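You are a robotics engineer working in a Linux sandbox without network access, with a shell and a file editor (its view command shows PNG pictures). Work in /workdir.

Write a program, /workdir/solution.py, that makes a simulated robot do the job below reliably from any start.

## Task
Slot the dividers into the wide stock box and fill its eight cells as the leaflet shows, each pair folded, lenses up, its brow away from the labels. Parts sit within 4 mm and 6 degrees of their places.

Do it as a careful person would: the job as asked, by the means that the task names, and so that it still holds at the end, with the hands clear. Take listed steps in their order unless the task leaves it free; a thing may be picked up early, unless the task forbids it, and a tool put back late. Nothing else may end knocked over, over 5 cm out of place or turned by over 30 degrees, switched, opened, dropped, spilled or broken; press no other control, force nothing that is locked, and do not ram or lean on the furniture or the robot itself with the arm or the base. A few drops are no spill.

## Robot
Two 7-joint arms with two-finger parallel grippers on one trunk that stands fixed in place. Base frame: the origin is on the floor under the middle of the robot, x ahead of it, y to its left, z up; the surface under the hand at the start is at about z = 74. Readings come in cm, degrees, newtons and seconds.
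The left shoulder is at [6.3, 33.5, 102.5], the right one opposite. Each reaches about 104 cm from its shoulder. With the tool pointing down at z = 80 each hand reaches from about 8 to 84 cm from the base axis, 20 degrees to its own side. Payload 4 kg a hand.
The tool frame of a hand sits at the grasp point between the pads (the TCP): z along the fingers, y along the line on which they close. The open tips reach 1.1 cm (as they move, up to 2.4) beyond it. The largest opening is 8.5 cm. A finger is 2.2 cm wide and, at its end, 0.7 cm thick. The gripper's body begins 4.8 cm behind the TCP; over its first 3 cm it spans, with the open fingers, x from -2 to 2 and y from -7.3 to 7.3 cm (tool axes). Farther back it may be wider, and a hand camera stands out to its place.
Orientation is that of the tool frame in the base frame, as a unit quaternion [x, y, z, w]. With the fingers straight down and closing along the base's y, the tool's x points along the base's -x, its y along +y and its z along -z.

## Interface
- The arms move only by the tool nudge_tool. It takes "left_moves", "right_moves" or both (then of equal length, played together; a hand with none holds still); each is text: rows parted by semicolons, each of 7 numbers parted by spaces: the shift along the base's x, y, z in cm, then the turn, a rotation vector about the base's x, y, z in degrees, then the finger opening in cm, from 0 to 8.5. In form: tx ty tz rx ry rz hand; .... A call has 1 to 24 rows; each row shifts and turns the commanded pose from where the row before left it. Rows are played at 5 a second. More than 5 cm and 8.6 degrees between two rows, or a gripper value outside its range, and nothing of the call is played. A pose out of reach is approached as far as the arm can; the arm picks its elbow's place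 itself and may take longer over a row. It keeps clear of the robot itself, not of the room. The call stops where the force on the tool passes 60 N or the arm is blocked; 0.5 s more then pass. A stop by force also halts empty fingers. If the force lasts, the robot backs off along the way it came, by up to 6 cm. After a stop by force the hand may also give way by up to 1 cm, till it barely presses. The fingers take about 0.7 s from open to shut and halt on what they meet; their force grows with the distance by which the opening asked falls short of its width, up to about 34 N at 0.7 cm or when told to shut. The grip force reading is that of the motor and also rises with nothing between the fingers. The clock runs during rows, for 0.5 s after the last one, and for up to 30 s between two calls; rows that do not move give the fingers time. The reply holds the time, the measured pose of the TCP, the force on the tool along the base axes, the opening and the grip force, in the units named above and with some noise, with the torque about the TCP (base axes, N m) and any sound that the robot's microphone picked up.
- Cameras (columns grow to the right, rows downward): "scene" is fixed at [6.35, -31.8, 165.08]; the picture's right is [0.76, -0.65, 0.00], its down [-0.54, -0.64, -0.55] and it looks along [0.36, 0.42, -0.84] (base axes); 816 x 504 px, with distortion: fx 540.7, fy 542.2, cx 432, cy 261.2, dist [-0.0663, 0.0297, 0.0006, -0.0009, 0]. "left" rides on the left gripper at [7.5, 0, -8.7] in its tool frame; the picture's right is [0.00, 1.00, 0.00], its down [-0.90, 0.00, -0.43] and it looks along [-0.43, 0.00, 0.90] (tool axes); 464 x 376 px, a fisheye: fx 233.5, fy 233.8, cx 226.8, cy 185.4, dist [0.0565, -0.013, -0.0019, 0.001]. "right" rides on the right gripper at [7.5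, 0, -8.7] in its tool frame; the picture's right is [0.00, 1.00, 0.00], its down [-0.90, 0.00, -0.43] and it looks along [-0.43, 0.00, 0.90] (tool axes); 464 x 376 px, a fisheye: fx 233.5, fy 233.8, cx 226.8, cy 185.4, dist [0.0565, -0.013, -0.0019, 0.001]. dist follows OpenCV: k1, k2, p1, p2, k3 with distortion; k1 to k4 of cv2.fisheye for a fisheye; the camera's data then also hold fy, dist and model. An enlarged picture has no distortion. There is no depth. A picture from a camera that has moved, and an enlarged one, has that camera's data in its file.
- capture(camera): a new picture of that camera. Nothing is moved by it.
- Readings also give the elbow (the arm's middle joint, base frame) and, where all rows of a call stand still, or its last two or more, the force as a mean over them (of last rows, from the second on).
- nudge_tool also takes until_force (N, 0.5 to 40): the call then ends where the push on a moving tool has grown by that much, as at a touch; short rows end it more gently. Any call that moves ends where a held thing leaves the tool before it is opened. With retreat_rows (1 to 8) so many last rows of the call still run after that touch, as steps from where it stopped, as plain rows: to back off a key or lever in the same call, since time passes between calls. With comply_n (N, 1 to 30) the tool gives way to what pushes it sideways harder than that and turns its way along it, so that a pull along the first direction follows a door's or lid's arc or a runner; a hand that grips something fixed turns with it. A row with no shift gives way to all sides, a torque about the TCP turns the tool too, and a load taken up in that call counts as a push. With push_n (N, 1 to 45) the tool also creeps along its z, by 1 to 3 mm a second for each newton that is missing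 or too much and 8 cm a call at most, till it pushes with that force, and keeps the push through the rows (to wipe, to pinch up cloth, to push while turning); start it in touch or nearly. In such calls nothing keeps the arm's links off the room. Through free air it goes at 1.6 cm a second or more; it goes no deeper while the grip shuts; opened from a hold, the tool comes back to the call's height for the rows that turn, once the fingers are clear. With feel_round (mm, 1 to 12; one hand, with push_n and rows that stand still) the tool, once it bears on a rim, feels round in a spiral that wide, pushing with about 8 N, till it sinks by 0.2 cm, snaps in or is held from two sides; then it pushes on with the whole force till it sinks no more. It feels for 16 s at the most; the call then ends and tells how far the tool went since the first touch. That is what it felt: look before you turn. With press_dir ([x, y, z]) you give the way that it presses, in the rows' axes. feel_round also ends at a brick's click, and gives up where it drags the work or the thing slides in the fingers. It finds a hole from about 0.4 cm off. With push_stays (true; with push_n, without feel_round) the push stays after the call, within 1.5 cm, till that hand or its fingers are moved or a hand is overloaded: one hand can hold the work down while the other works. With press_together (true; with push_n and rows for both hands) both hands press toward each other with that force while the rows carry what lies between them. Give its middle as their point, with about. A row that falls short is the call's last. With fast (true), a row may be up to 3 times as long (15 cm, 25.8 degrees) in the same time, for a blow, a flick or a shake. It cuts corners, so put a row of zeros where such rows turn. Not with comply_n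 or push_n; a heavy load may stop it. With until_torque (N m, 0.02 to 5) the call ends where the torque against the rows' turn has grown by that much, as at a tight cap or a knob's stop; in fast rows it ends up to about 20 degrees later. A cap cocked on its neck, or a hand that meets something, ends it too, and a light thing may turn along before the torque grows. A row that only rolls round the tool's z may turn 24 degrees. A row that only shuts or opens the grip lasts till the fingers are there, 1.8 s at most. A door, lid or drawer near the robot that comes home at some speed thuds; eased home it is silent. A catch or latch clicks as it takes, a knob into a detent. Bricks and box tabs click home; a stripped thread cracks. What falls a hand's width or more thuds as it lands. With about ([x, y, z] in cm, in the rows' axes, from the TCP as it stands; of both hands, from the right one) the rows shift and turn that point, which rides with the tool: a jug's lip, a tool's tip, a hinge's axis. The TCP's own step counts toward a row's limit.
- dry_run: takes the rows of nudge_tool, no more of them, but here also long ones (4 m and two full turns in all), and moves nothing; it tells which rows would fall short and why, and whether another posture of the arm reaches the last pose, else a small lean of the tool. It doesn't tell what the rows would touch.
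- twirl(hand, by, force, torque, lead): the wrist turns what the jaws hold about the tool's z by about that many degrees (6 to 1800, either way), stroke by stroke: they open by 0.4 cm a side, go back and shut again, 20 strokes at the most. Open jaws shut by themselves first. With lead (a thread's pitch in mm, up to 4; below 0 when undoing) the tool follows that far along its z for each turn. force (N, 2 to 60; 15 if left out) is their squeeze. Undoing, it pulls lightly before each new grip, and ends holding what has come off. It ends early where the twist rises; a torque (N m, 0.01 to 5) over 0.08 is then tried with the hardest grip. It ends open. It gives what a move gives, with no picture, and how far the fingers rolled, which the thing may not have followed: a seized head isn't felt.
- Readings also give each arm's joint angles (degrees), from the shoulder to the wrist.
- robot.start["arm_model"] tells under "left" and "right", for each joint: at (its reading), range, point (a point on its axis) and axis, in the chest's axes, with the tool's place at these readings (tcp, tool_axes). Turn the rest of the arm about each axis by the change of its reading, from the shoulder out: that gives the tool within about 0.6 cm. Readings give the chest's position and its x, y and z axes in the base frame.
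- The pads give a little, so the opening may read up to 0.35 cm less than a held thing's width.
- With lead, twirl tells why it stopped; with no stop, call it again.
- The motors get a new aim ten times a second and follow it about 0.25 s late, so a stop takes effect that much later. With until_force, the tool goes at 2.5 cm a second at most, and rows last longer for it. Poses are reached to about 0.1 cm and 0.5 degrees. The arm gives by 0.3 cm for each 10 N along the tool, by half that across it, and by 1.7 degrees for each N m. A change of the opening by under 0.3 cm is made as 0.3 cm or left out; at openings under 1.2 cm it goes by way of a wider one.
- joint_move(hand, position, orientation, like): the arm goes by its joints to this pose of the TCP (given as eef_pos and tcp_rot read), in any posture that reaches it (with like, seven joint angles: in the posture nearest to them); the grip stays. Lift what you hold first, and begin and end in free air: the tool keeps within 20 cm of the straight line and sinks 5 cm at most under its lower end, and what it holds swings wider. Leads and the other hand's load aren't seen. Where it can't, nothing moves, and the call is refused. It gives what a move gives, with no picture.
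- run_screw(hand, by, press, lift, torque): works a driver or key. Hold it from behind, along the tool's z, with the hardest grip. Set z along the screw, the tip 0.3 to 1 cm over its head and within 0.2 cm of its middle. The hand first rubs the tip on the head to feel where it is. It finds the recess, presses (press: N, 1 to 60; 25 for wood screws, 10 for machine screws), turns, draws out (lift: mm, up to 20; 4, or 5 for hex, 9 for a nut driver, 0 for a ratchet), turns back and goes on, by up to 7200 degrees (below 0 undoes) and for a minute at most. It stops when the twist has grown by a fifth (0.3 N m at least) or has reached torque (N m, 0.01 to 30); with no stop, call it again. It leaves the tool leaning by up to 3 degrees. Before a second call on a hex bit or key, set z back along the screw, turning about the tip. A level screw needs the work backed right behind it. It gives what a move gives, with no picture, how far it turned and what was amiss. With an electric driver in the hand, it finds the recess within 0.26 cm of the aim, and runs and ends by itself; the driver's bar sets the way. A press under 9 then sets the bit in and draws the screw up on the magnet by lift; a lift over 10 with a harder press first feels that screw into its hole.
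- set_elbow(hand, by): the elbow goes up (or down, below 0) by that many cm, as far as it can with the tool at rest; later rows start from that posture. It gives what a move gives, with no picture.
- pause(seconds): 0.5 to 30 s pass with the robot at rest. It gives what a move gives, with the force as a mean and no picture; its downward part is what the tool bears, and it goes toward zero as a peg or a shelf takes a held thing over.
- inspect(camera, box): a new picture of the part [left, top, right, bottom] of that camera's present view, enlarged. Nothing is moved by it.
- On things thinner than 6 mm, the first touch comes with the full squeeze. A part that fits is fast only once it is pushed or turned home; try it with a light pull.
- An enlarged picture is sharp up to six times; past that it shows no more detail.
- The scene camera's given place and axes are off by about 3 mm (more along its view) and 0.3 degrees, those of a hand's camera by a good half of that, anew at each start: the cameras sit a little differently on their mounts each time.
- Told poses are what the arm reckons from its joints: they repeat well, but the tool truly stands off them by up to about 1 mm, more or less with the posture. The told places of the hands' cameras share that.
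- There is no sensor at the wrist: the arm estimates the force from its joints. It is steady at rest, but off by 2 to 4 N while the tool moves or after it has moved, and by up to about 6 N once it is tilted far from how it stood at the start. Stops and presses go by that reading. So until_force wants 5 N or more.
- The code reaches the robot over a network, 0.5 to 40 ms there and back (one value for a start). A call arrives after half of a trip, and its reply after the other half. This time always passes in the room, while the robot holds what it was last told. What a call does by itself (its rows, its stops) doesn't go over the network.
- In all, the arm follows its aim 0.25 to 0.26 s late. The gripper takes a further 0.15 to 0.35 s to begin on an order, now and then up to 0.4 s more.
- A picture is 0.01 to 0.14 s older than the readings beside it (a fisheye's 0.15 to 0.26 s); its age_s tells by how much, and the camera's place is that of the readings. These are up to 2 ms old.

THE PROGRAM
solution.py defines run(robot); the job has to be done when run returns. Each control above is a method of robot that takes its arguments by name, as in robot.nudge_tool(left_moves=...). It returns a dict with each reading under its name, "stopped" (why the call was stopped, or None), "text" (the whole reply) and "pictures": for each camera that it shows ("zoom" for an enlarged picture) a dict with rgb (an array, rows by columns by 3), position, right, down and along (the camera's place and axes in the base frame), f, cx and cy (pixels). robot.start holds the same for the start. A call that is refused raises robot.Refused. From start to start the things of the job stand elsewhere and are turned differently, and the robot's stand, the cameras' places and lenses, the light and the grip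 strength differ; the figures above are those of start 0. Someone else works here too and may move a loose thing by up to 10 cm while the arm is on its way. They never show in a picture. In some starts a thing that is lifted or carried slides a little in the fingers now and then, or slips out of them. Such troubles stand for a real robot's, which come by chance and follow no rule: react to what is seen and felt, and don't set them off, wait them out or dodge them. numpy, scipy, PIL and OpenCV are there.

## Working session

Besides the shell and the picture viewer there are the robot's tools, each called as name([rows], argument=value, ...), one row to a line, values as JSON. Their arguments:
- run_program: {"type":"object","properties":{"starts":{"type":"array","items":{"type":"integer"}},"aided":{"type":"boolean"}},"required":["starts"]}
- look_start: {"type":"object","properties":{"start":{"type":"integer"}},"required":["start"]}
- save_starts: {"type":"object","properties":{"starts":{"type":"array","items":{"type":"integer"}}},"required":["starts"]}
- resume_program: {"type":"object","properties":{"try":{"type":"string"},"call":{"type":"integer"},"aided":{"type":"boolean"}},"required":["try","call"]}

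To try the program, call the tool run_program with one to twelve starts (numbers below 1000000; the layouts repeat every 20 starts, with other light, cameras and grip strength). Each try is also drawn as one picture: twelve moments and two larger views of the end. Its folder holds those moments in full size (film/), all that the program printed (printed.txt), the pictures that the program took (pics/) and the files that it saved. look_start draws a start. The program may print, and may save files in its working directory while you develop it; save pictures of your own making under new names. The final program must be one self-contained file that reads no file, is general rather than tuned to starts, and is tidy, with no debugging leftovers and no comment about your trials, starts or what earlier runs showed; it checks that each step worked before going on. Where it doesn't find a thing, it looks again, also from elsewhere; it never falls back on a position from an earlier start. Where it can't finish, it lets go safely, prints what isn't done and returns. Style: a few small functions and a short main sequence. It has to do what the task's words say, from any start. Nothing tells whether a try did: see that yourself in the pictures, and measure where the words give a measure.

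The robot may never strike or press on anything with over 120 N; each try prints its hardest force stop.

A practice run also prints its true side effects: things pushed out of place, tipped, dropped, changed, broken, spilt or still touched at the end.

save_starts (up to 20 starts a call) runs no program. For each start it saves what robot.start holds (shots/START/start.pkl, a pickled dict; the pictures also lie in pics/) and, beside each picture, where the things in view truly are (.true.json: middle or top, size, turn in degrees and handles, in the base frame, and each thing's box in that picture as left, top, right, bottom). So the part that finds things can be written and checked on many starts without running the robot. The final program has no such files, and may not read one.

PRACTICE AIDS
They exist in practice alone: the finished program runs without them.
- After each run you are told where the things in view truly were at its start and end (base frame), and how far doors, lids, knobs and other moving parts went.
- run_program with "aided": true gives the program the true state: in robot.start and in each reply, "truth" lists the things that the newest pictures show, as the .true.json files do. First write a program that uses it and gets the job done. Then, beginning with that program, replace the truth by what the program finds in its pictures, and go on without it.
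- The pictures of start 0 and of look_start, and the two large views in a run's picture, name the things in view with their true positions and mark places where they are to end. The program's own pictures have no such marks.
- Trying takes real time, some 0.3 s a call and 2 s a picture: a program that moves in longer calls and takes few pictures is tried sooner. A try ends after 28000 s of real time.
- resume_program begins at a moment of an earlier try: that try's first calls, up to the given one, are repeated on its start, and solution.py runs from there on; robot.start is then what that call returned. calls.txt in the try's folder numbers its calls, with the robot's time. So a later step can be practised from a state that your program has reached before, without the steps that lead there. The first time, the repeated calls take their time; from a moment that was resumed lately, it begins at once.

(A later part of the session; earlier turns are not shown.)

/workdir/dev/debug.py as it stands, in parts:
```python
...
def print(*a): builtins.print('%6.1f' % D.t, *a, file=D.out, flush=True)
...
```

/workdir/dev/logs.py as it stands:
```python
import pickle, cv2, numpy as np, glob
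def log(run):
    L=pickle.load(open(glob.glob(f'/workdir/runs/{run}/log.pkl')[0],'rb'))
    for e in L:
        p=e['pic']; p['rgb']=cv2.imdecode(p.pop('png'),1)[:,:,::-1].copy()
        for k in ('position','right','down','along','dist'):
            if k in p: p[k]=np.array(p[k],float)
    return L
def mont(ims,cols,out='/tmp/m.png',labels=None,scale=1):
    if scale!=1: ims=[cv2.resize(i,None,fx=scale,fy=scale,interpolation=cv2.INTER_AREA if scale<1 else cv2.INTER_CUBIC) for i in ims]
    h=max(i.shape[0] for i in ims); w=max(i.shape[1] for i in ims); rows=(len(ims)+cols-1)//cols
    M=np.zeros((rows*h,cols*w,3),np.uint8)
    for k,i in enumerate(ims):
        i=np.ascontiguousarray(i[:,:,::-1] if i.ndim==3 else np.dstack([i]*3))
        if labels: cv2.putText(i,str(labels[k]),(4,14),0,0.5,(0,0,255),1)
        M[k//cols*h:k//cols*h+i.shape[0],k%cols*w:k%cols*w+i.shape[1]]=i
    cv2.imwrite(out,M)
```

```bash
cd /workdir; cat > dev/brief.sh <<'E'
#!/bin/bash
grep -v '    ends\|^left_\|^right_\|^r$\|^[a-z_]*$' /workdir/runs/$1/out.txt | cut -c1-170 | sed 's/row [0-9]* (.* hand): the force.*//; s/ box $//; s/ t: .*//'
E
chmod +x dev/brief.sh; dev/brief.sh 016_start20 | sed -n 101,400p | grep -v 'confirm\|TRUTH' | head -110; for s in 20 21 22 24 31 37; do tail -n1 runs/016_start$s/out.txt; done
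```

```text
 432.5   held score 0.94 [-0.17 -0.01 0.18 -0.20 4.24 -1.50] w 5.0 err [0.05 -0.02 0.05 -0.40] tilt 7/5
 436.5     feel left 0.28 w 5.0
 441.4   located score 0.82 to cell [-0.06 0.27 0.18 -0.02 -7.22 0.68] err [-0.09 0.14 0.09 0.38] tilt 9/5 box [-0.12 0.05 -0.12 -0.30]
 441.4   plan left grasp [-1.24 -3.36 0.67] axis [-0.26 -0.19 -0.95] flip False place None
 452.7 green sunglasses: it has moved
 457.3   located score 0.81 to cell [-0.07 0.29 0.24 -0.53 -6.30 0.79] err [0.10 0.12 0.19 0.52] tilt 7/5 box [0.09 0.01 -0.07 -0.24]
 457.3   plan left grasp [-0.80 -3.40 0.45] axis [0.00 -0.20 -0.98] flip False place None
 464.0 green sunglasses: the fingers did not close on it
 468.2     SHORT left [46.89 19.66 86.13] [47.27 20.51 88.15] [40 30 40 113 138 -46 -155] [43 -11 11]
 469.8   located score 0.86 to cell [-0.42 -0.50 0.23 -0.75 -6.84 4.01] err [0.10 0.17 0.16 -0.23] tilt 8/5 box [0.14 0.04 -0.03 -0.19]
 469.8   plan left grasp [-0.74 3.39 0.67] axis [-0.26 0.03 -0.97] flip False place None
 479.6     box support 0.75 set_pair_down 87
 479.6   held score 0.90 [-0.11 0.07 -0.01 -0.16 -0.22 -0.05] w 5.21 err [0.18 0.17 0.12 -0.13] tilt 4/4
 484.0     stop call 315 left [47.61, 25.03, 78.92] F [-1.1, -0.9, 1.4] w 5.17 
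 484.0     feel left 0.28 w 5.17
 490.3   located score 0.87 to cell [-0.18 -0.32 0.91 -179.62 0.15 -6.23] err [0.06 0.03 0.86 179.76] tilt 174/5 box [0.17 0.08 -0.02 -0.15]
 490.3 green sunglasses: no hand can take it where it lies
 492.8   located score 0.84 to cell [-0.10 -0.28 0.26 0.09 -6.83 -0.24] err [0.10 0.10 0.25 -0.46] tilt 8/5 box [0.12 0.06 0.01 -0.23]
 492.8   plan left grasp [-1.24 3.37 0.67] axis [-0.26 0.13 -0.96] flip False place None
 503.4     box support 0.72 set_pair_down 92
 503.4   held score 0.89 [-0.22 0.01 -0.01 -0.01 1.94 -0.32] w 5.0 err [0.21 0.10 0.15 -0.24] tilt 5/4
 507.6     stop call 334 left [46.92, 24.97, 78.9] F [-0.1, -1.2, 1.8] w 5.0 
 507.6     feel left 0.21 w 5.0
 510.6 == yellow sunglasses call 336
 515.6   located score 0.92 to cell [-4.85 18.58 -1.89 -0.06 -0.69 -3.74] err [0.03 0.21 -0.03 0.03] tilt 4/5
 515.6   plan left grasp [-1.30 3.40 0.45] axis [0.00 0.13 -0.99] flip False place None
 526.3     box support 0.76 set_pair_down 96
 526.3   held score 0.90 [-0.03 0.05 0.16 -0.22 1.20 -0.40] w 5.04 err [0.12 0.10 0.13 0.40] tilt 5/4
 530.6     stop call 350 left [40.92, 25.12, 78.53] F [-0.5, -1.3, 1.3] w 5.04 
 530.6     feel left 0.26 w 5.04
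 536.1   located score 0.72 to cell [0.03 0.06 0.44 0.46 -8.31 0.25] err [0.17 0.17 0.41 0.18] tilt 10/5
 536.1   plan left grasp [-0.80 -3.36 0.67] axis [0.00 -0.20 -0.98] flip False place None
 543.6 yellow sunglasses: the fingers did not close on it
 547.9     SHORT left [40.83 19.29 86.45] [41.10 19.91 87.56] [58 27 56 124 135 -42 -151] [36 -16 15]
 550.5   located score 0.76 to cell [0.10 -0.42 1.31 -176.51 -2.39 4.62] err [0.25 0.10 1.22 -179.54] tilt 172/5
 550.5 yellow sunglasses: no hand can take it where it lies
 552.7   located score 0.74 to cell [0.09 -0.35 1.15 -177.08 -2.35 9.02] err [0.16 0.09 1.08 -179.76] tilt 171/5
 552.7 yellow sunglasses: no hand can take it where it lies
 554.9   located score 0.73 to cell [0.08 -0.35 1.12 -176.90 -2.34 6.88] err [0.14 0.07 1.06 -179.64] tilt 171/5
 554.9 yellow sunglasses: no hand can take it where it lies
 557.2   located score 0.71 to cell [0.09 -0.31 0.43 -0.75 -9.93 1.25] err [0.15 0.19 0.37 0.02] tilt 11/5
 557.2   plan left grasp [-1.30 3.40 0.45] axis [-0.26 0.13 -0.96] flip False place None
 567.0   held score 0.90 [-0.31 0.07 0.02 -1.22 1.86 -1.85] w 5.0 err [0.17 0.13 0.18 -0.25] tilt 5/5
 571.2     stop call 386 left [40.96, 24.39, 78.74] F [-0.2, -0.9, 2.7] w 5.0 
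 571.2     feel left 0.34 w 5.0
 577.0   located score 0.73 to cell [0.02 0.07 0.46 0.16 -9.07 0.79] err [0.23 0.17 0.44 -0.30] tilt 10/5
 577.0   plan left grasp [-1.30 -3.36 0.67] axis [0.00 -0.20 -0.98] flip False place None
 584.9 yellow sunglasses: the fingers did not close on it
 589.0     SHORT left [40.30 18.63 86.36] [40.45 19.15 87.57] [55 25 49 125 138 -39 -156] [36 -17 18]
 589.0 == red sunglasses call 399
 596.2   located score 0.85 to cell [26.16 -34.28 2.37 -1.99 -10.80 -3.46] err [0.09 0.04 0.10 0.26] tilt 11/5
 596.2   plan right grasp [-1.30 -3.36 0.67] axis [0.00 -0.20 -0.98] flip False place None
 602.1 red sunglasses: the fingers did not close on it
 606.0     SHORT right [60.34 -15.50 85.87] [60.59 -15.47 88.18] [33 45 16 76 0 59 -27] [59 25 -31]
 609.1   located score 0.86 to cell [26.21 -35.84 2.38 -3.76 -12.02 -11.37] err [0.15 0.08 -0.01 0.21] tilt 12/5
 609.1   plan right grasp [-1.30 3.37 0.67] axis [0.00 0.13 -0.99] flip False place None
 620.0     box support 0.58 set_pair_down 117
 620.0     box support 0.02 set_pair_down 117
 620.0     box support 0.02 set_pair_down 117
 620.0     box support 0.07 set_pair_down 117
 620.0   held score 0.92 [-0.23 -0.03 0.13 -0.59 5.73 -1.46] w 5.0 err [0.01 0.05 -0.04 -0.62] tilt 8/6
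 624.0     stop call 423 right [34.92, 24.57, 81.66] F [0.6, 0.8, -0.2] w 5.0 
 625.2     stop call 424 right [34.91, 24.46, 81.43] F [1.0, 0.3, -2.1] w 5.0 
 626.2     stop call 425 right [34.93, 24.57, 81.41] F [0.8, 0.9, 0.0] w 5.0 
 626.2     feel left 2.90 w 5.0
 627.4     box support 0.56 set_pair_down 118
 627.4     box support 0.79 set_pair_down 118
 627.4     box support 0.65 set_pair_down 118
 627.4     box support 0.79 set_pair_down 118
 627.4   held score 0.89 [0.21 -0.07 -0.09 -0.96 -13.09 1.69] w 5.0 err [0.06 -0.03 0.19 0.07] tilt 14/14
 631.6     stop call 429 right [34.89, 24.48, 81.31] F [-1.1, 0.2, -1.2] w 5.0 
 632.7     stop call 430 right [34.93, 24.46, 81.21] F [-0.2, 2.4, -0.7] w 5.0 
 632.7     feel left 2.45 w 5.0
 634.0     box support 0.81 set_pair_down 119
 634.0   held score 0.90 [0.43 -0.08 -0.18 -0.88 -22.09 3.86] w 5.0 err [0.05 -0.02 0.20 -0.02] tilt 23/24
 642.6   located score 0.85 to cell [0.09 0.04 0.30 -0.85 -6.68 -1.17] err [-0.02 0.05 0.24 -0.38] tilt 8/5
 642.6   plan left grasp [-1.24 -3.36 0.67] axis [-0.26 -0.19 -0.95] flip False place None
 656.1 red sunglasses: the fingers did not close on it
 660.6     SHORT left [36.23 18.09 86.18] [36.40 18.57 87.91] [50 32 47 115 144 -61 -159] [41 -15 14]
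 667.0   located score 0.87 to cell [-0.09 -0.51 1.22 -177.45 -8.55 7.11] err [-0.07 0.11 1.11 -179.38] tilt 172/5
 667.0 red sunglasses: no hand can take it where it lies
 668.5   located score 0.86 to cell [-0.03 -0.41 1.03 -178.17 -8.39 6.78] err [0.02 -0.11 0.91 -179.50] tilt 173/5
 668.5 red sunglasses: no hand can take it where it lies
 670.0   located score 0.86 to cell [-0.04 -0.40 1.11 -178.63 -8.46 8.00] err [0.09 -0.01 0.99 -179.52] tilt 173/5
 670.0 red sunglasses: no hand can take it where it lies
 671.5   located score 0.87 to cell [-0.06 -0.37 0.44 -0.36 -7.11 5.27] err [0.08 0.12 0.31 0.33] tilt 8/5
 671.5   plan left grasp [-0.80 3.37 0.67] axis [0.00 0.13 -0.99] flip False place None
 685.7 red sunglasses: the fingers did not close on it
 689.8     SHORT left [34.82 21.90 86.86] [35.13 21.30 88.01] [88 50 91 126 135 -59 -159] [37 -36 40]
 689.8 == blue sunglasses call 465
 695.6   located score 0.86 to cell [0.02 -0.42 0.60 179.38 -0.22 -11.15] err [0.18 0.01 0.51 179.89] tilt 172/5
 695.6 blue sunglasses: no hand can take it where it lies
 698.1   located score 0.82 to cell [0.04 -0.43 0.71 -179.01 -0.58 12.65] err [0.20 -0.03 0.64 -179.64] tilt 171/5
 698.1 blue sunglasses: no hand can take it where it lies
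 699.5   located score 0.83 to cell [0.06 -0.44 0.64 -179.10 -0.27 13.43] err [0.21 0.01 0.56 -179.83] tilt 170/5
 699.5 blue sunglasses: no hand can take it where it lies
 701.8   located score 0.84 to cell [0.04 -0.44 0.68 -178.68 -0.89 13.20] err [0.20 0.01 0.60 -179.40] tilt 170/5
 701.8 blue sunglasses: no hand can take it where it lies
 704.1   located score 0.85 to cell [0.04 -0.41 0.64 178.88 0.30 -13.63] err [0.20 0.04 0.56 -179.67] tilt 171/5
 704.1 blue sunglasses: no hand can take it where it lies
 706.5   located score 0.86 to cell [0.07 -0.45 0.67 -178.56 -0.48 14.90] err [0.19 -0.01 0.60 -179.68] tilt 169/5
 706.5 blue sunglasses: no hand can take it where it lies
 708.8   located score 0.84 to cell [0.03 -0.42 0.61 -179.33 -0.51 13.02] err [0.20 -0.03 0.54 -179.68] tilt 171/5
 708.8 blue sunglasses: no hand can take it where it lies
 708.8 == green sunglasses call 488
 711.2   located score 0.87 to cell [-0.28 -0.12 0.12 -0.78 -3.40 0.35] err [0.13 0.06 0.06 0.30] tilt 5/5
 711.2 == yellow sunglasses call 491
 713.9   located score 0.76 to cell [0.21 -0.41 1.11 -176.08 -2.94 3.39] err [0.06 -0.01 1.03 179.83] tilt 171/5
 713.9 yellow sunglasses: no hand can take it where it lies
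 716.5   located score 0.76 to cell [0.27 -0.39 1.03 -177.27 -3.74 6.63] err [0.15 -0.00 0.98 -179.63] tilt 172/5 box [0.14 0.12 0.00 0.03]
2655.5 real 3879 cpu 257 calls 1989 pics 695 elbow 56
2398.5 real 3331 cpu 219 calls 1828 pics 664 elbow 55
 273.1 real 326 cpu 7 calls 167 pics 38 elbow 33
3705.1 real 4278 cpu 187 calls 2609 pics 618 elbow 63
2177.5 real 3104 cpu 230 calls 1676 pics 597 elbow 56
 371.3 real 482 cpu 23 calls 261 pics 84 elbow 40
```

```bash
cd /workdir; python - <<'E'
import sys; sys.path.insert(0,'/workdir/dev')
from logs import *
L=log('016_start20')
sel=[i for i,e in enumerate(L) if 290<e['t']<308 or 388<e['t']<397 or 411<e['t']<423]
print([(i,L[i]['tag'],L[i]['t']) for i in sel])
mont([L[i]['pic']['rgb'] for i in sel],4,labels=['%d %s %.0f'%(i,L[i]['tag'],L[i]['t']) for i in sel])
E
grep -n '' runs/016_start20/calls.txt | sed -n '192,200p' | cut -c1-260
```

```text
[(52, 'locate_pair', 293.5), (53, 'confirm_pair', 295.8), (54, 'confirm_pair', 297.8), (55, 'locate_pair', 305.2), (56, 'locate_pair', 306.3), (68, 'confirm_pair', 389.0), (69, 'confirm_pair', 391.0), (70, 'set_pair_down', 395.9), (72, 'confirm_pair', 412.2), (73, 'confirm_pair', 414.1), (74, 'locate_pair', 422.5)]
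192:192 295.8 s nudge_tool
193:193 295.8 s capture
194:194 297.8 s nudge_tool
195:195 297.8 s capture
196:196 299.6 s nudge_tool
197:197 302.0 s nudge_tool
198:198 303.7 s nudge_tool
199:199 305.2 s nudge_tool
200:200 305.2 s capture
```

View /tmp/m.png

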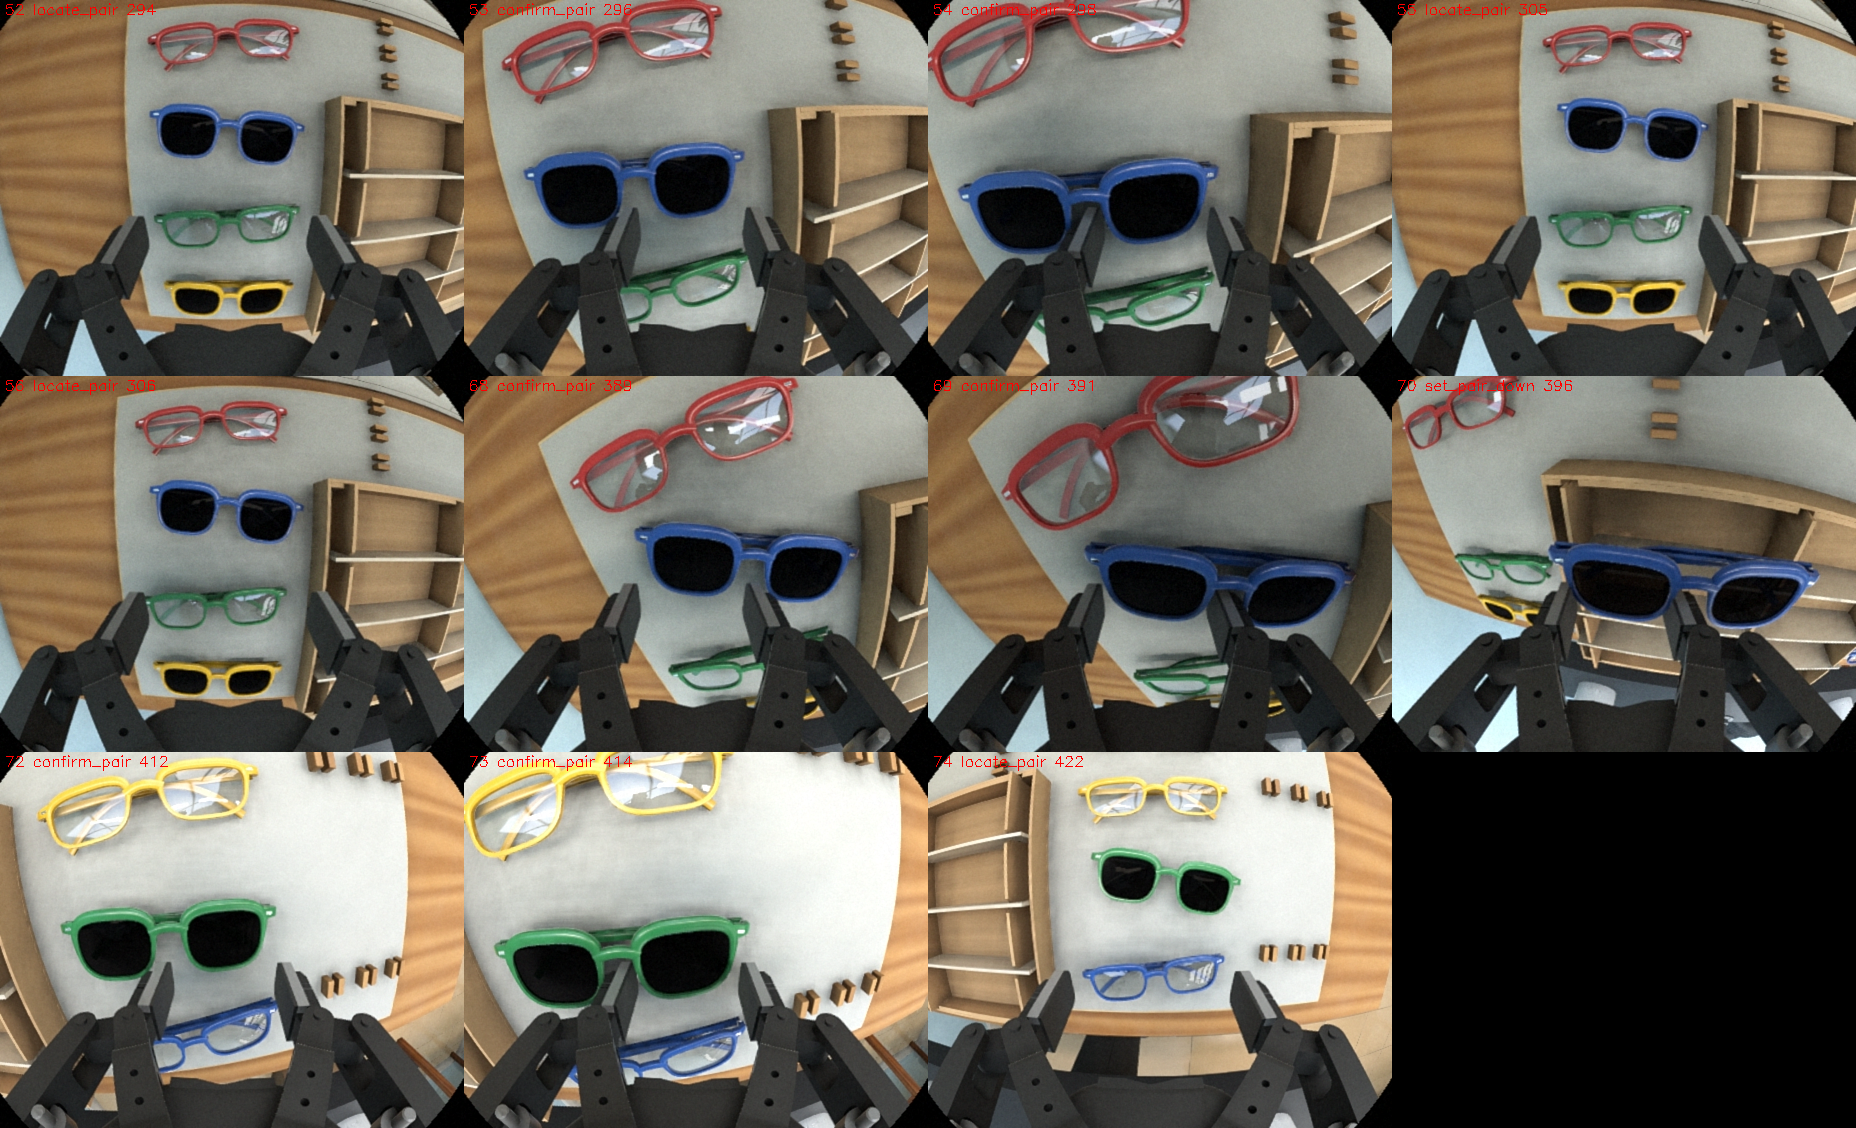

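```bash
cd /workdir; ls runs/016_start20 runs/016_start20/film | head -30; cat runs/016_start20/printed.txt | head -10; for s in 20 21 24 31; do echo == $s; grep -h 'blocked' runs/016_start$s/out.txt | cut -c1-150 | head -12; done; dev/brief.sh 016_start22 | head -20;  dev/brief.sh 016_start37 | tail -28 | head -14
```

```text
runs/016_start20:
calls.txt
film
film.png
log.pkl
out.txt
pics
printed.txt
solution.py

runs/016_start20/film:
00_0s.png
01_76s.png
02_129s.png
03_261s.png
04_495s.png
05_682s.png
06_936s.png
07_1156s.png
08_1581s.png
09_2160s.png
10_2394s.png
11_2656s.png
== 20
 310.9     stop call 203 left [47.18, 43.85, 86.36] F [0.1, 0.7, -0.4] w 5.71 row 7 (left hand): the arm was blocked (upper arm
 350.7     stop call 227 left [55.14, 42.81, 82.78] F [-1.1, 0.2, -0.8] w 5.08 row 15 (left hand): the arm was blocked (upper ar
 378.9     stop call 242 left [47.93, 46.62, 84.19] F [-1.8, -0.3, -0.2] w 5.71 row 11 (left hand): the arm was blocked (upper ar
 379.8     stop call 243 left [48.01, 46.6, 84.6] F [-0.8, 0.7, -0.9] w 5.71 row 2 (left hand): the arm was blocked; the comma
2655.5     stop call 1989 left [38.55, 38.14, 96.49] F [-0.1, 0.0, 0.7] w 5.71 row 16 (left hand): the arm was blocked (upper ar
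== 21
1581.4     stop call 1227 left [72.01, 32.06, 86.36] F [2.1, 1.6, 0.4] w 5.68 row 20 (left hand): the arm was blocked; the comm
1598.5     stop call 1233 left [69.43, 30.3, 87.76] F [1.5, -0.6, 0.4] w 5.68 row 14 (left hand): the arm was blocked (upper ar
1609.0     stop call 1237 left [72.25, 31.6, 83.82] F [2.4, -0.4, -0.9] w 5.68 row 21 (left hand): the arm was blocked; the comm
1609.9     stop call 1238 left [72.27, 31.63, 84.66] F [3.5, 1.1, -0.2] w 5.68 row 3 (left hand): the arm was blocked; the comma
1619.0     stop call 1241 left [69.33, 31.51, 86.53] F [2.5, 2.1, 0.6] w 5.68 row 15 (left hand): the arm was blocked; the comm
== 24
 282.7     stop call 188 left [45.18, 27.04, 87.75] F [-0.5, 2.3, -1.3] w 5.71 row 8 (left hand): the arm was blocked (upper arm
 290.3     stop call 193 left [43.19, 28.75, 87.39] F [0.0, 1.2, -1.0] w 5.71 row 7 (left hand): the arm was blocked (upper arm
 297.6     stop call 198 left [44.18, 28.49, 87.24] F [0.2, 1.3, -0.7] w 5.71 row 7 (left hand): the arm was blocked (upper arm
 305.2     stop call 203 left [43.24, 28.68, 87.38] F [0.4, 1.2, -1.4] w 5.71 row 8 (left hand): the arm was blocked (upper arm
 312.6     stop call 208 left [43.18, 28.66, 87.37] F [0.3, 0.9, -1.7] w 5.71 row 8 (left hand): the arm was blocked (upper arm
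 315.8     stop call 209 left [43.21, 27.83, 90.99] F [0.5, 1.7, -0.9] w 5.71 row 3 (left hand): the arm was blocked (upper arm
 317.8     stop call 210 left [42.19, 28.75, 93.78] F [0.7, 1.6, -0.1] w 5.71 row 4 (left hand): the arm was blocked (upper arm
 320.1     stop call 211 left [40.01, 32.39, 96.48] F [0.4, 1.3, -1.0] w 5.71 row 5 (left hand): the arm was blocked (upper arm
 581.3     stop call 398 left [44.42, 28.64, 87.22] F [0.8, 1.1, -0.8] w 5.71 row 8 (left hand): the arm was blocked (upper arm
 588.8     stop call 403 left [43.36, 27.37, 87.72] F [0.1, 0.6, -0.7] w 5.71 row 8 (left hand): the arm was blocked (upper arm
 596.1     stop call 408 left [44.41, 28.57, 87.35] F [0.7, 0.7, -0.4] w 5.71 row 7 (left hand): the arm was blocked (upper arm
 603.9     stop call 413 left [43.32, 28.85, 87.32] F [-0.4, 0.7, -1.3] w 5.71 row 8 (left hand): the arm was blocked (upper arm
== 31
 441.2     stop call 288 left [40.4, 44.27, 96.66] F [0.1, 0.7, -0.9] w 5.72 row 14 (left hand): the arm was blocked; the comm
 443.6     stop call 289 left [40.25, 46.05, 97.09] F [1.1, 0.6, 0.1] w 5.72 row 4 (left hand): the arm was blocked; the comma
 445.4     stop call 290 left [40.24, 46.08, 97.12] F [0.2, -0.8, -0.6] w 5.72 row 3 (left hand): the arm was blocked (upper arm
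 449.1     stop call 291 left [40.31, 46.59, 97.2] F [1.0, 0.7, -0.5] w 5.72 row 4 (left hand): the arm was blocked (upper arm
 451.7     stop call 292 left [39.65, 48.9, 97.48] F [0.6, 0.2, 0.1] w 5.72 row 4 (left hand): the arm was blocked (upper arm
 453.7     stop call 293 left [39.41, 50.95, 97.91] F [0.6, -0.2, -0.7] w 5.72 row 4 (left hand): the arm was blocked (upper arm
  25.2 box [35.75 3.45 78.32] 0.3 
  33.5 calibrated [35.56 3.71 78.28] 0.3 [0.06 0.01 -0.12 0.28]
  55.8 survey 10
  55.8 == brown divider left call 35
  55.8   plan right yaw 0 grasp [-0.21 0.00 0.39]
  64.4   divider at [-3.21 -38.46 0.70] yaw -0.4 pitch -0.0 from rough [-3.91 0.04 -0.00] err [5.59 0.04 0.12] true top 79.1 tilt 0
  81.2     stop call 48 right [35.34, 18.68, 80.88] F [-0.2, -0.5, 0.8] w 0.29 
  82.2     stop call 49 right [35.29, 18.67, 80.79] F [-0.7, 0.1, 0.5] w 0.29 
  82.2     feel left 0.57 w 0.29
  82.2 left brown divider: it did not go down
  90.7     stop call 52 right [32.16, -34.72, 80.3] F [-0.6, -0.5, -0.9] w 0.29 
  91.6     stop call 53 right [32.16, -34.67, 80.29] F [-0.9, -0.8, -0.9] w 0.29 
  91.6     feel left 0.89 w 0.29
  94.7   plan right yaw 0 grasp [2.79 0.00 0.39]
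  99.5   divider at [-2.87 -38.46 0.70] yaw -0.2 pitch -0.0 from rough [0.17 -0.00 0.02] err [5.81 0.05 0.10] true top 79.1 tilt 0
 114.4     stop call 69 right [37.99, 18.75, 82.91] F [-0.8, -0.1, -0.1] w 0.29 
 116.2     stop call 70 right [38.28, 18.64, 81.75] F [0.0, 0.6, -1.6] w 0.29 
 117.3     stop call 71 right [38.31, 18.61, 81.51] F [-0.6, -1.2, 0.5] w 0.29 
 117.3     feel left 1.30 w 0.29
 117.3 left brown divider: it did not go down
 273.0     box support 0.46 locate_divider 63
 273.0     box support 0.32 locate_divider 63
 273.0     box support 0.00 locate_divider 63
 273.0     box support 0.30 locate_divider 63
 280.6 far white divider: it does not stand where it was
 308.7 survey 10
 308.7   plan right yaw 0 grasp [-2.82 0.00 0.32]
 317.3   divider at [21.31 -4.15 2.77] yaw 90.6 pitch 2.0 from rough [-3.81 -0.20 2.07] err [4.18 0.16 -1.82] true top 79.1 tilt 0
 322.5 far white divider: the fingers did not close on it
 326.3   plan right yaw 0 grasp [-2.82 0.00 0.32]
 328.1     box support 0.53 locate_divider 79
 328.1     box support 0.30 locate_divider 79
 328.1     box support 0.00 locate_divider 79
 328.1     box support 0.10 locate_divider 79
```

View /workdir/runs/016_start24/film.png

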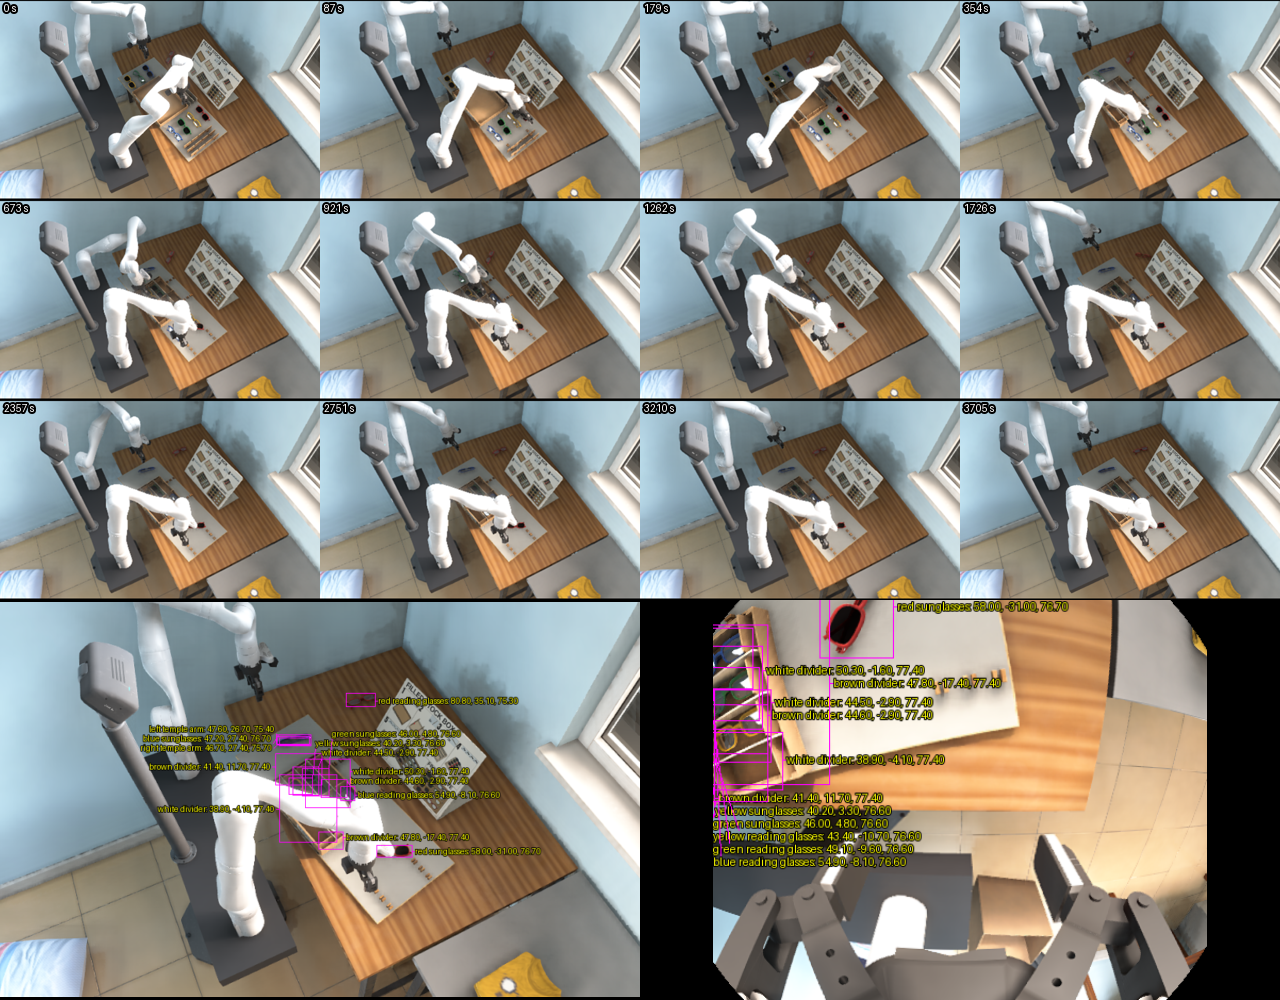

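```bash
cd /workdir; grep -h '^real' runs/013*/out.txt | awk '{print $NF}' | tr '\n' ' '; echo; dev/brief.sh 016_start21 | grep -v 'plan\|divider at' | head -30;  echo ...; dev/brief.sh 016_start21 | awk '/== blue reading/{f=1} f' | grep -v TRUTH | head -60
```

```text
35 28 47 34 34 31 31 35 42 39 34 33 
  25.4 box [50.46 -1.34 78.32] -0.1 
  33.9     box support 0.72 calibrate 4
  33.9 calibrated [50.53 -1.30 78.50] 0.0 [0.03 0.00 0.10 0.03]
  54.4 survey 10
  54.4 == brown divider left call 35
  88.2 == brown divider middle call 54
 110.5     feel left 0.20 w 0.26
 116.9 == brown divider right call 73
 143.6 == white divider near call 92
 152.8     box support 0.83 locate_divider 32
 165.8     feel left 0.18 w 0.26
 173.5 == white divider middle call 110
 190.1     stop call 122 right [49.98, -4.03, 81.76] F [-0.8, 0.2, 1.4] w 0.26 
 191.3     stop call 123 right [49.95, -3.99, 81.72] F [-1.0, 0.0, 0.7] w 0.26 
 191.3     feel left 2.17 w 0.26
 191.3 middle white divider: it did not go down
 198.3     stop call 126 right [68.15, -5.7, 79.89] F [0.9, 0.9, 2.3] w 0.26 
 199.0     SHORT right [68.15 -5.67 79.89] [68.08 -5.71 79.37] [8 63 -25 54 9 60 67] [65 18 73]
 199.0     feel left 0.52 w 0.33
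 204.5     box support 0.79 locate_divider 39
 220.2     stop call 141 right [49.9, -4.1, 79.79] F [0.3, 0.6, 1.2] w 0.26 
 220.2     feel left 0.21 w 0.26
 227.7 == white divider far call 147
 235.6     box support 0.69 locate_divider 44
 239.4     box support 0.58 locate_divider 46
 239.4     box support 0.23 locate_divider 46
 239.4     box support 0.35 locate_divider 46
 239.4     box support 0.14 locate_divider 46
 243.5     box support 0.83 locate_divider 48
 245.4 far white divider: it does not stand where it was
...
 933.1 == blue reading glasses call 660
 939.8   located score 0.79 to cell [-16.47 -19.31 1.25 0.45 1.74 4.68] err [0.00 0.02 0.09 -0.05] tilt 5/5
 939.8   plan right grasp [-1.30 3.40 0.45] axis [0.00 0.13 -0.99] flip False place None
 942.3   confirm 0.93 [0.10 -0.08 -0.10 -0.41 -0.90 0.05] err [0.10 -0.04 -0.02 0.01] tilt 5/5
 944.1   confirm 0.94 [-0.12 0.05 -0.03 0.26 -0.26 -0.00] err [-0.02 0.00 -0.05 0.00] tilt 5/5
 949.6     box support 0.81 set_pair_down 210
 949.6   held score 0.93 [0.04 -0.03 -0.04 0.51 -0.13 0.02] w 4.95 err [-0.08 -0.05 -0.01 0.34] tilt 4/4
 960.6     box support 0.80 locate_pair 213
 993.9 survey 10
 998.0   located score 0.76 to cell [-0.03 0.06 0.15 0.50 1.16 -0.12] err [-0.09 -0.02 0.07 0.17] tilt 5/5
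 998.0 == green reading glasses call 715
1004.6   located score 0.88 to cell [-1.94 34.16 -2.88 0.95 -1.32 1.90] err [0.01 -0.04 0.12 0.21] tilt 6/5
1004.6   plan left grasp [-1.30 3.40 0.45] axis [0.00 0.13 -0.99] flip False place None
1007.1   confirm 0.90 [0.02 0.00 -0.05 -0.80 2.02 -0.36] err [0.04 -0.03 0.07 -0.16] tilt 5/5
1008.9   confirm 0.90 [-0.00 0.03 0.00 -0.20 -0.67 0.01] err [0.03 -0.00 0.07 -0.15] tilt 4/5
1014.7   held score 0.89 [-0.05 -0.02 -0.08 -0.02 0.05 0.10] w 4.95 err [0.03 0.01 0.06 0.34] tilt 5/5
1023.2   located score 0.84 to cell [-0.05 -0.06 0.32 0.53 2.21 -0.47] err [-0.10 -0.05 0.29 -0.29] tilt 5/5
1023.2 == yellow reading glasses call 732
1031.2   located score 0.85 to cell [11.97 -19.36 1.21 1.36 -2.80 1.65] err [-0.01 -0.04 0.07 -0.12] tilt 7/5
1031.2   plan right grasp [-1.30 3.40 0.45] axis [0.00 0.13 -0.99] flip False place None
1033.5   confirm 0.93 [0.04 0.06 -0.08 -1.35 2.37 0.14] err [0.03 0.03 -0.00 -0.03] tilt 4/5
1035.3   confirm 0.93 [0.02 0.04 -0.06 -0.04 0.38 0.10] err [0.05 0.08 -0.06 0.07] tilt 4/5
1040.5   held score 0.87 [-0.08 0.01 0.09 0.03 1.60 -0.21] w 4.95 err [0.08 0.06 0.00 -0.30] tilt 5/4
1044.9     stop call 745 right [45.63, -5.56, 78.49] F [0.3, -0.3, 1.8] w 4.95 
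1044.9     feel left 0.23 w 4.95
1049.4   located score 0.71 to cell [-0.07 0.07 0.56 0.25 -2.03 0.15] err [-0.03 -0.12 0.41 -0.36] tilt 5/5
1049.4   plan right grasp [-0.80 3.40 0.45] axis [0.00 0.13 -0.99] flip False place None
1052.0   confirm 0.85 [0.05 0.04 -0.18 0.21 -0.05 -0.77] err [0.03 -0.06 0.23 -1.12] tilt 5/5
1053.8   confirm 0.84 [-0.00 0.02 -0.13 -0.77 0.80 1.24] err [0.03 -0.03 0.10 0.10] tilt 4/5
1055.9 yellow reading glasses: the fingers did not close on it
1059.9     SHORT right [45.87 -6.57 86.69] [45.97 -6.78 87.67] [38 30 16 105 -29 42 -4] [46 27 -28]
1097.5 survey 10
1101.5     box support 0.76 locate_pair 257
1104.9     box support 0.82 locate_pair 259
1109.1 yellow reading glasses: it is not to be seen
1111.5     box support 0.73 locate_pair 263
1113.8   located score 0.73 to cell [0.83 0.74 1.62 -7.81 68.46 -2.52] err [-0.08 0.02 1.34 -0.27] tilt 69/66
1113.8   plan right grasp [-1.38 -3.37 0.59] axis [0.50 -0.17 -0.85] flip False place ('[17.30 -27.87 -2.11]', 0)
1117.4     SHORT right [52.59 -9.37 86.11] [50.74 -10.49 82.92] [25 71 -3 28 -0 117 -16] [70 26 -12]
1117.4 yellow reading glasses: the right hand was stopped on its way
1125.1     box support 0.73 locate_pair 268
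1128.2     box support 0.85 locate_pair 270
1156.1 survey 10
1160.2     box support 0.71 locate_pair 284
1160.2 yellow reading glasses: it is not to be seen
1162.3     box support 0.73 locate_pair 285
1190.7 survey 10
1193.9   located score 0.68 to cell [1.13 0.71 1.83 -9.41 69.97 -3.51] err [-0.07 0.18 1.60 -0.11] tilt 70/66
1193.9   plan right grasp [-1.38 -3.38 0.53] axis [0.71 -0.14 -0.69] flip False place ('[17.61 -28.06 -2.17]', 0)
1197.4 yellow reading glasses: it has moved
1211.0     box support 0.82 locate_pair 304
1235.4 survey 10
1241.6 yellow reading glasses: it is not to be seen
1241.6 == red reading glasses call 924
1249.0   located score 0.89 to cell [35.56 39.47 -3.69 1.91 -12.11 -159.06] err [0.08 0.02 0.32 -0.34] tilt 5/5
1249.0   plan left grasp [-1.30 -3.40 0.45] axis [0.00 -0.10 -0.99] flip True place None
1251.8   confirm 0.84 [-0.08 -0.07 -0.04 -1.16 -1.56 -0.37] err [0.14 0.11 0.28 -0.71] tilt 4/5
1253.6   confirm 0.82 [-0.01 0.13 -0.07 0.34 -0.46 0.26] err [0.19 -0.00 0.21 -0.45] tilt 4/5
1263.8   held score 0.81 [0.14 -0.00 -0.38 0.50 0.67 0.18] w 4.72 err [-0.18 0.02 -0.04 -0.40] tilt 5/5
1267.7     feel left 0.21 w 4.72
```

```bash
cd /workdir; sed -n '/== white divider middle/,/== blue sunglasses/p' runs/016_start21/out.txt | grep -v 'support\|^left_\|^right_' | cut -c1-160 | head -40; for s in 24 31; do echo "== $s";  sed -n '1,/== blue sunglasses/p' runs/016_start$s/out.txt | grep -v 'support\|^left_\|^right_\|plan\|True' | cut -c1-150 | sed 's/from rough [^]]*]//'; done
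```

```text
 173.5 == white divider middle call 110
 173.5   plan right yaw 0 grasp [-2.82 0.00 0.32]
 177.6     ends [-0.00 0.17 -0.00 0.40] True
 177.6   divider at [18.13 -1.59 0.70] yaw 89.8 pitch -0.0 from rough [-1.41 0.10 0.03] err [1.56 -0.12 0.11] true top 79.1 tilt 0 box 
 190.1     stop call 122 right [49.98, -4.03, 81.76] F [-0.8, 0.2, 1.4] w 0.26 row 11 (right hand): the force on the tool change
 191.3     stop call 123 right [49.95, -3.99, 81.72] F [-1.0, 0.0, 0.7] w 0.26 row 3 (right hand): the force on the tool changed
 191.3     feel left 2.17 w 0.26
 191.3 middle white divider: it did not go down
 198.3     stop call 126 right [68.15, -5.7, 79.89] F [0.9, 0.9, 2.3] w 0.26 row 10 (right hand): the force on the tool change
 199.0     SHORT right [68.15 -5.67 79.89] [68.08 -5.71 79.37] [8 63 -25 54 9 60 67] [65 18 73] t: 199.0
ri
 199.0     feel left 0.52 w 0.33
 202.7   plan right yaw 0 grasp [-2.82 0.00 0.32]
 207.1     ends [0.00 0.27 0.00 0.37] True
 207.1   divider at [18.10 -0.16 0.70] yaw 89.8 pitch -0.0 from rough [1.53 -0.00 -0.03] err [0.23 -0.12 0.13] true top 79.1 tilt 0 box 
 220.2     stop call 141 right [49.9, -4.1, 79.79] F [0.3, 0.6, 1.2] w 0.26 row 13 (right hand): the force on the tool change
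 220.2     feel left 0.21 w 0.26
 224.0   plan right yaw 0 grasp [-2.82 0.00 0.32]
 227.7   divider at [-0.05 -0.27 1.05] yaw 90.3 pitch -0.2 from rough [-0.00 -0.01 -0.05] err [0.32 0.01 0.19] true top 79.5 tilt 0 box [-0.03 -0.05 -0.14 0.24]
 227.7     ends [-0.02 -0.10 0.13 -0.00] True
 227.7 == white divider far call 147
 227.7   plan left yaw 180 grasp [-2.82 0.00 0.32]
 237.5     ends [0.00 0.21 0.00 0.06] True
 241.8     ends [0.06 -1.86 0.06 -1.85] False
 245.4     ends [0.00 0.06 -0.00 -0.18] True
 245.4 far white divider: it does not stand where it was
 267.3 survey 10
 267.3   plan right yaw 0 grasp [-2.82 0.00 0.32]
 275.9     ends [-0.00 0.11 -0.00 0.24] True
 275.9   divider at [21.32 -0.19 0.70] yaw 89.8 pitch -0.0 from rough [0.30 0.20 0.04] err [-0.10 -0.08 0.06] true top 79.1 tilt 0 box 
 290.5     feel left 0.18 w 0.26
 293.5   plan right yaw 0 grasp [-2.82 0.00 0.32]
 296.9   divider at [5.94 -0.08 0.94] yaw 90.0 pitch -0.5 from rough [-0.00 -0.06 -0.20] err [0.15 -0.05 0.26] true top 79.5 tilt 0 box [-0.09 -0.04 -0.10 0.73]
 296.9     ends [-0.04 -0.31 -0.04 -0.01] True
 296.9 == blue sunglasses call 200
== 24
  24.9 box [44.56 -2.49 78.30] 11.9 
  33.3 calibrated [44.67 -2.20 78.25] 12.1 [0.19 0.07 -0.15 0.10]
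  54.3 survey 10
  54.3 == brown divider left call 35
  61.9   divider at [2.35 -38.51 0.70] yaw -0.3 pitch -0.0  err [-0.03 0.02 0.16] true top 79.1 tilt 0 box 
  82.8   divider at [0.05 15.17 1.07] yaw -0.1 pitch 0.2  err [-0.11 -0.01 0.14] true top 79.5 tilt 0 box 
  82.8 == brown divider middle call 53
  88.3   divider at [2.56 -41.94 0.70] yaw -0.2 pitch -0.0  err [-0.03 0.01 0.11] true top 79.1 tilt 0 box 
 103.0     feel left 0.18 w 0.32
 109.9   divider at [0.06 0.03 1.00] yaw -0.2 pitch -0.1  err [-0.20 0.01 0.14] true top 79.5 tilt 0 box [0.04 -0.02 -0.03
 109.9 == brown divider right call 71
 114.7   divider at [2.48 -45.41 0.70] yaw -0.3 pitch -0.0  err [-0.03 -0.02 0.03] true top 79.1 tilt 0 box 
 135.9   divider at [0.08 -14.89 0.94] yaw -0.1 pitch -0.6  err [-0.12 -0.07 0.21] true top 79.5 tilt 0 box 
 135.9 == white divider near call 90
 144.5   divider at [14.75 0.23 0.70] yaw 89.9 pitch -0.0  err [-0.09 -0.02 0.06] true top 79.1 tilt 0 box [0.08 -0.00 -0
 159.6     feel left 0.17 w 0.27
 165.8   divider at [-5.87 -0.10 1.16] yaw 89.8 pitch -0.1  err [0.04 -0.05 -0.01] true top 79.5 tilt 0 box [-0.01 0.06 -0
 165.8 == white divider middle call 109
 169.8     ends [-0.02 -2.37 -0.02 -1.82] False
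 177.3   divider at [17.92 0.02 0.70] yaw 89.8 pitch 0.0  err [-0.18 0.03 0.05] true top 79.1 tilt 0 box 
 190.9     stop call 129 right [44.73, -4.98, 79.75] F [-2.1, -0.8, 3.0] w 0.27 row 13 (right hand): the force on the tool change
 190.9     feel left 0.24 w 0.27
 197.2   divider at [-0.13 0.06 0.95] yaw 90.1 pitch 0.1  err [-0.09 -0.01 0.22] true top 79.5 tilt 0 box [0.02 0.05 -0.07
 197.2 == white divider far call 135
 201.2   divider at [21.01 0.11 0.70] yaw 90.0 pitch 0.0  err [-0.08 0.06 0.07] true top 79.1 tilt 0 box 
 214.6     feel left 0.19 w 0.27
 221.2   divider at [5.87 -0.03 1.06] yaw 90.0 pitch -0.1  err [0.02 0.05 0.11] true top 79.5 tilt 0 box [0.00 0.00 -0.08
 221.2 == blue sunglasses call 153
== 31
  24.6 box [55.51 13.82 78.26] -0.1 
  34.3 calibrated [55.55 13.79 78.33] 0.1 [0.05 0.09 -0.07 0.10]
  55.6 survey 10
  55.6 == brown divider left call 35
  63.0   divider at [2.58 -38.39 0.70] yaw -0.1 pitch -0.0  err [-0.10 -0.14 0.10] true top 79.1 tilt 0 box 
  89.6   divider at [0.13 14.86 1.09] yaw -0.1 pitch 0.1  err [-0.09 -0.11 0.11] true top 79.5 tilt 0 box 
  89.6 == brown divider middle call 54
  96.2   divider at [2.62 -42.15 0.70] yaw -0.2 pitch -0.0  err [-0.04 -0.20 0.10] true top 79.1 tilt 0 box 
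 111.3     feel left 0.16 w 0.29
 122.8   divider at [0.12 0.01 1.08] yaw 0.1 pitch -0.4  err [-0.05 0.03 0.12] true top 79.5 tilt 0 box [0.03 -0.04 -0.1
 122.8 == brown divider right call 74
 130.2   divider at [3.11 -45.76 0.71] yaw 0.2 pitch -0.0  err [-0.08 -0.09 0.10] true top 79.1 tilt 0 box 
 150.5   divider at [0.17 -14.91 0.93] yaw -0.1 pitch 0.2  err [-0.01 -0.13 0.21] true top 79.5 tilt 0 box 
 150.5 == white divider near call 93
 164.1   divider at [14.97 -0.04 0.70] yaw -89.6 pitch -0.0  err [0.08 -0.02 0.05] true top 79.1 tilt 0 box [0.05 0.09 -
 177.6     stop call 107 left [49.41, 16.58, 79.77] F [-0.6, -0.2, -0.5] w 0.29 row 13 (left hand): the force on the tool changed
 177.6     feel left 0.22 w 0.29
 184.0   divider at [-5.81 0.13 1.24] yaw -89.9 pitch -0.2  err [0.21 0.02 -0.04] true top 79.5 tilt 0 box [-0.01 -0.04 -0
 184.0 == white divider middle call 113
 188.4   divider at [18.07 0.01 0.70] yaw -89.7 pitch -0.0  err [0.00 -0.06 0.10] true top 79.1 tilt 0 box 
 201.5     feel left 0.20 w 0.29
 208.2   divider at [0.03 0.09 1.10] yaw -90.2 pitch 0.2  err [0.12 -0.03 0.12] true top 79.5 tilt 0 box [-0.00 -0.07 -0.1
 208.2 == white divider far call 131
 212.1   divider at [21.16 0.12 0.71] yaw -89.6 pitch -0.0  err [-0.03 -0.06 0.11] true top 79.1 tilt 0 box 
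 232.0   divider at [5.97 0.07 1.05] yaw -90.0 pitch -0.3  err [0.01 -0.11 0.13] true top 79.5 tilt 0 box [0.04 -0.02 -0.0
 232.0 == blue sunglasses call 149
```

```bash
cd /workdir; python - <<'E'
import sys; sys.path.insert(0,'/workdir/dev')
from logs import *
import pickle
ims=[];lab=[]
for r,ts in (('016_start21',(175.9,235.6,239.4)),('016_start20',(205,)),('016_start37',(315.5,)),('016_start24',(168,))):
    L=log(r)
    for t in ts:
        i=min(range(len(L)),key=lambda i:abs(L[i]['t']-t)); e=L[i]
        ims.append(e['pic']['rgb'][20:300,80:400].copy()); lab.append('%s %d %.0f'%(r,i,e['t']))
mont(ims,3,labels=lab,scale=1.9)
E
```

```text
(no output)
```

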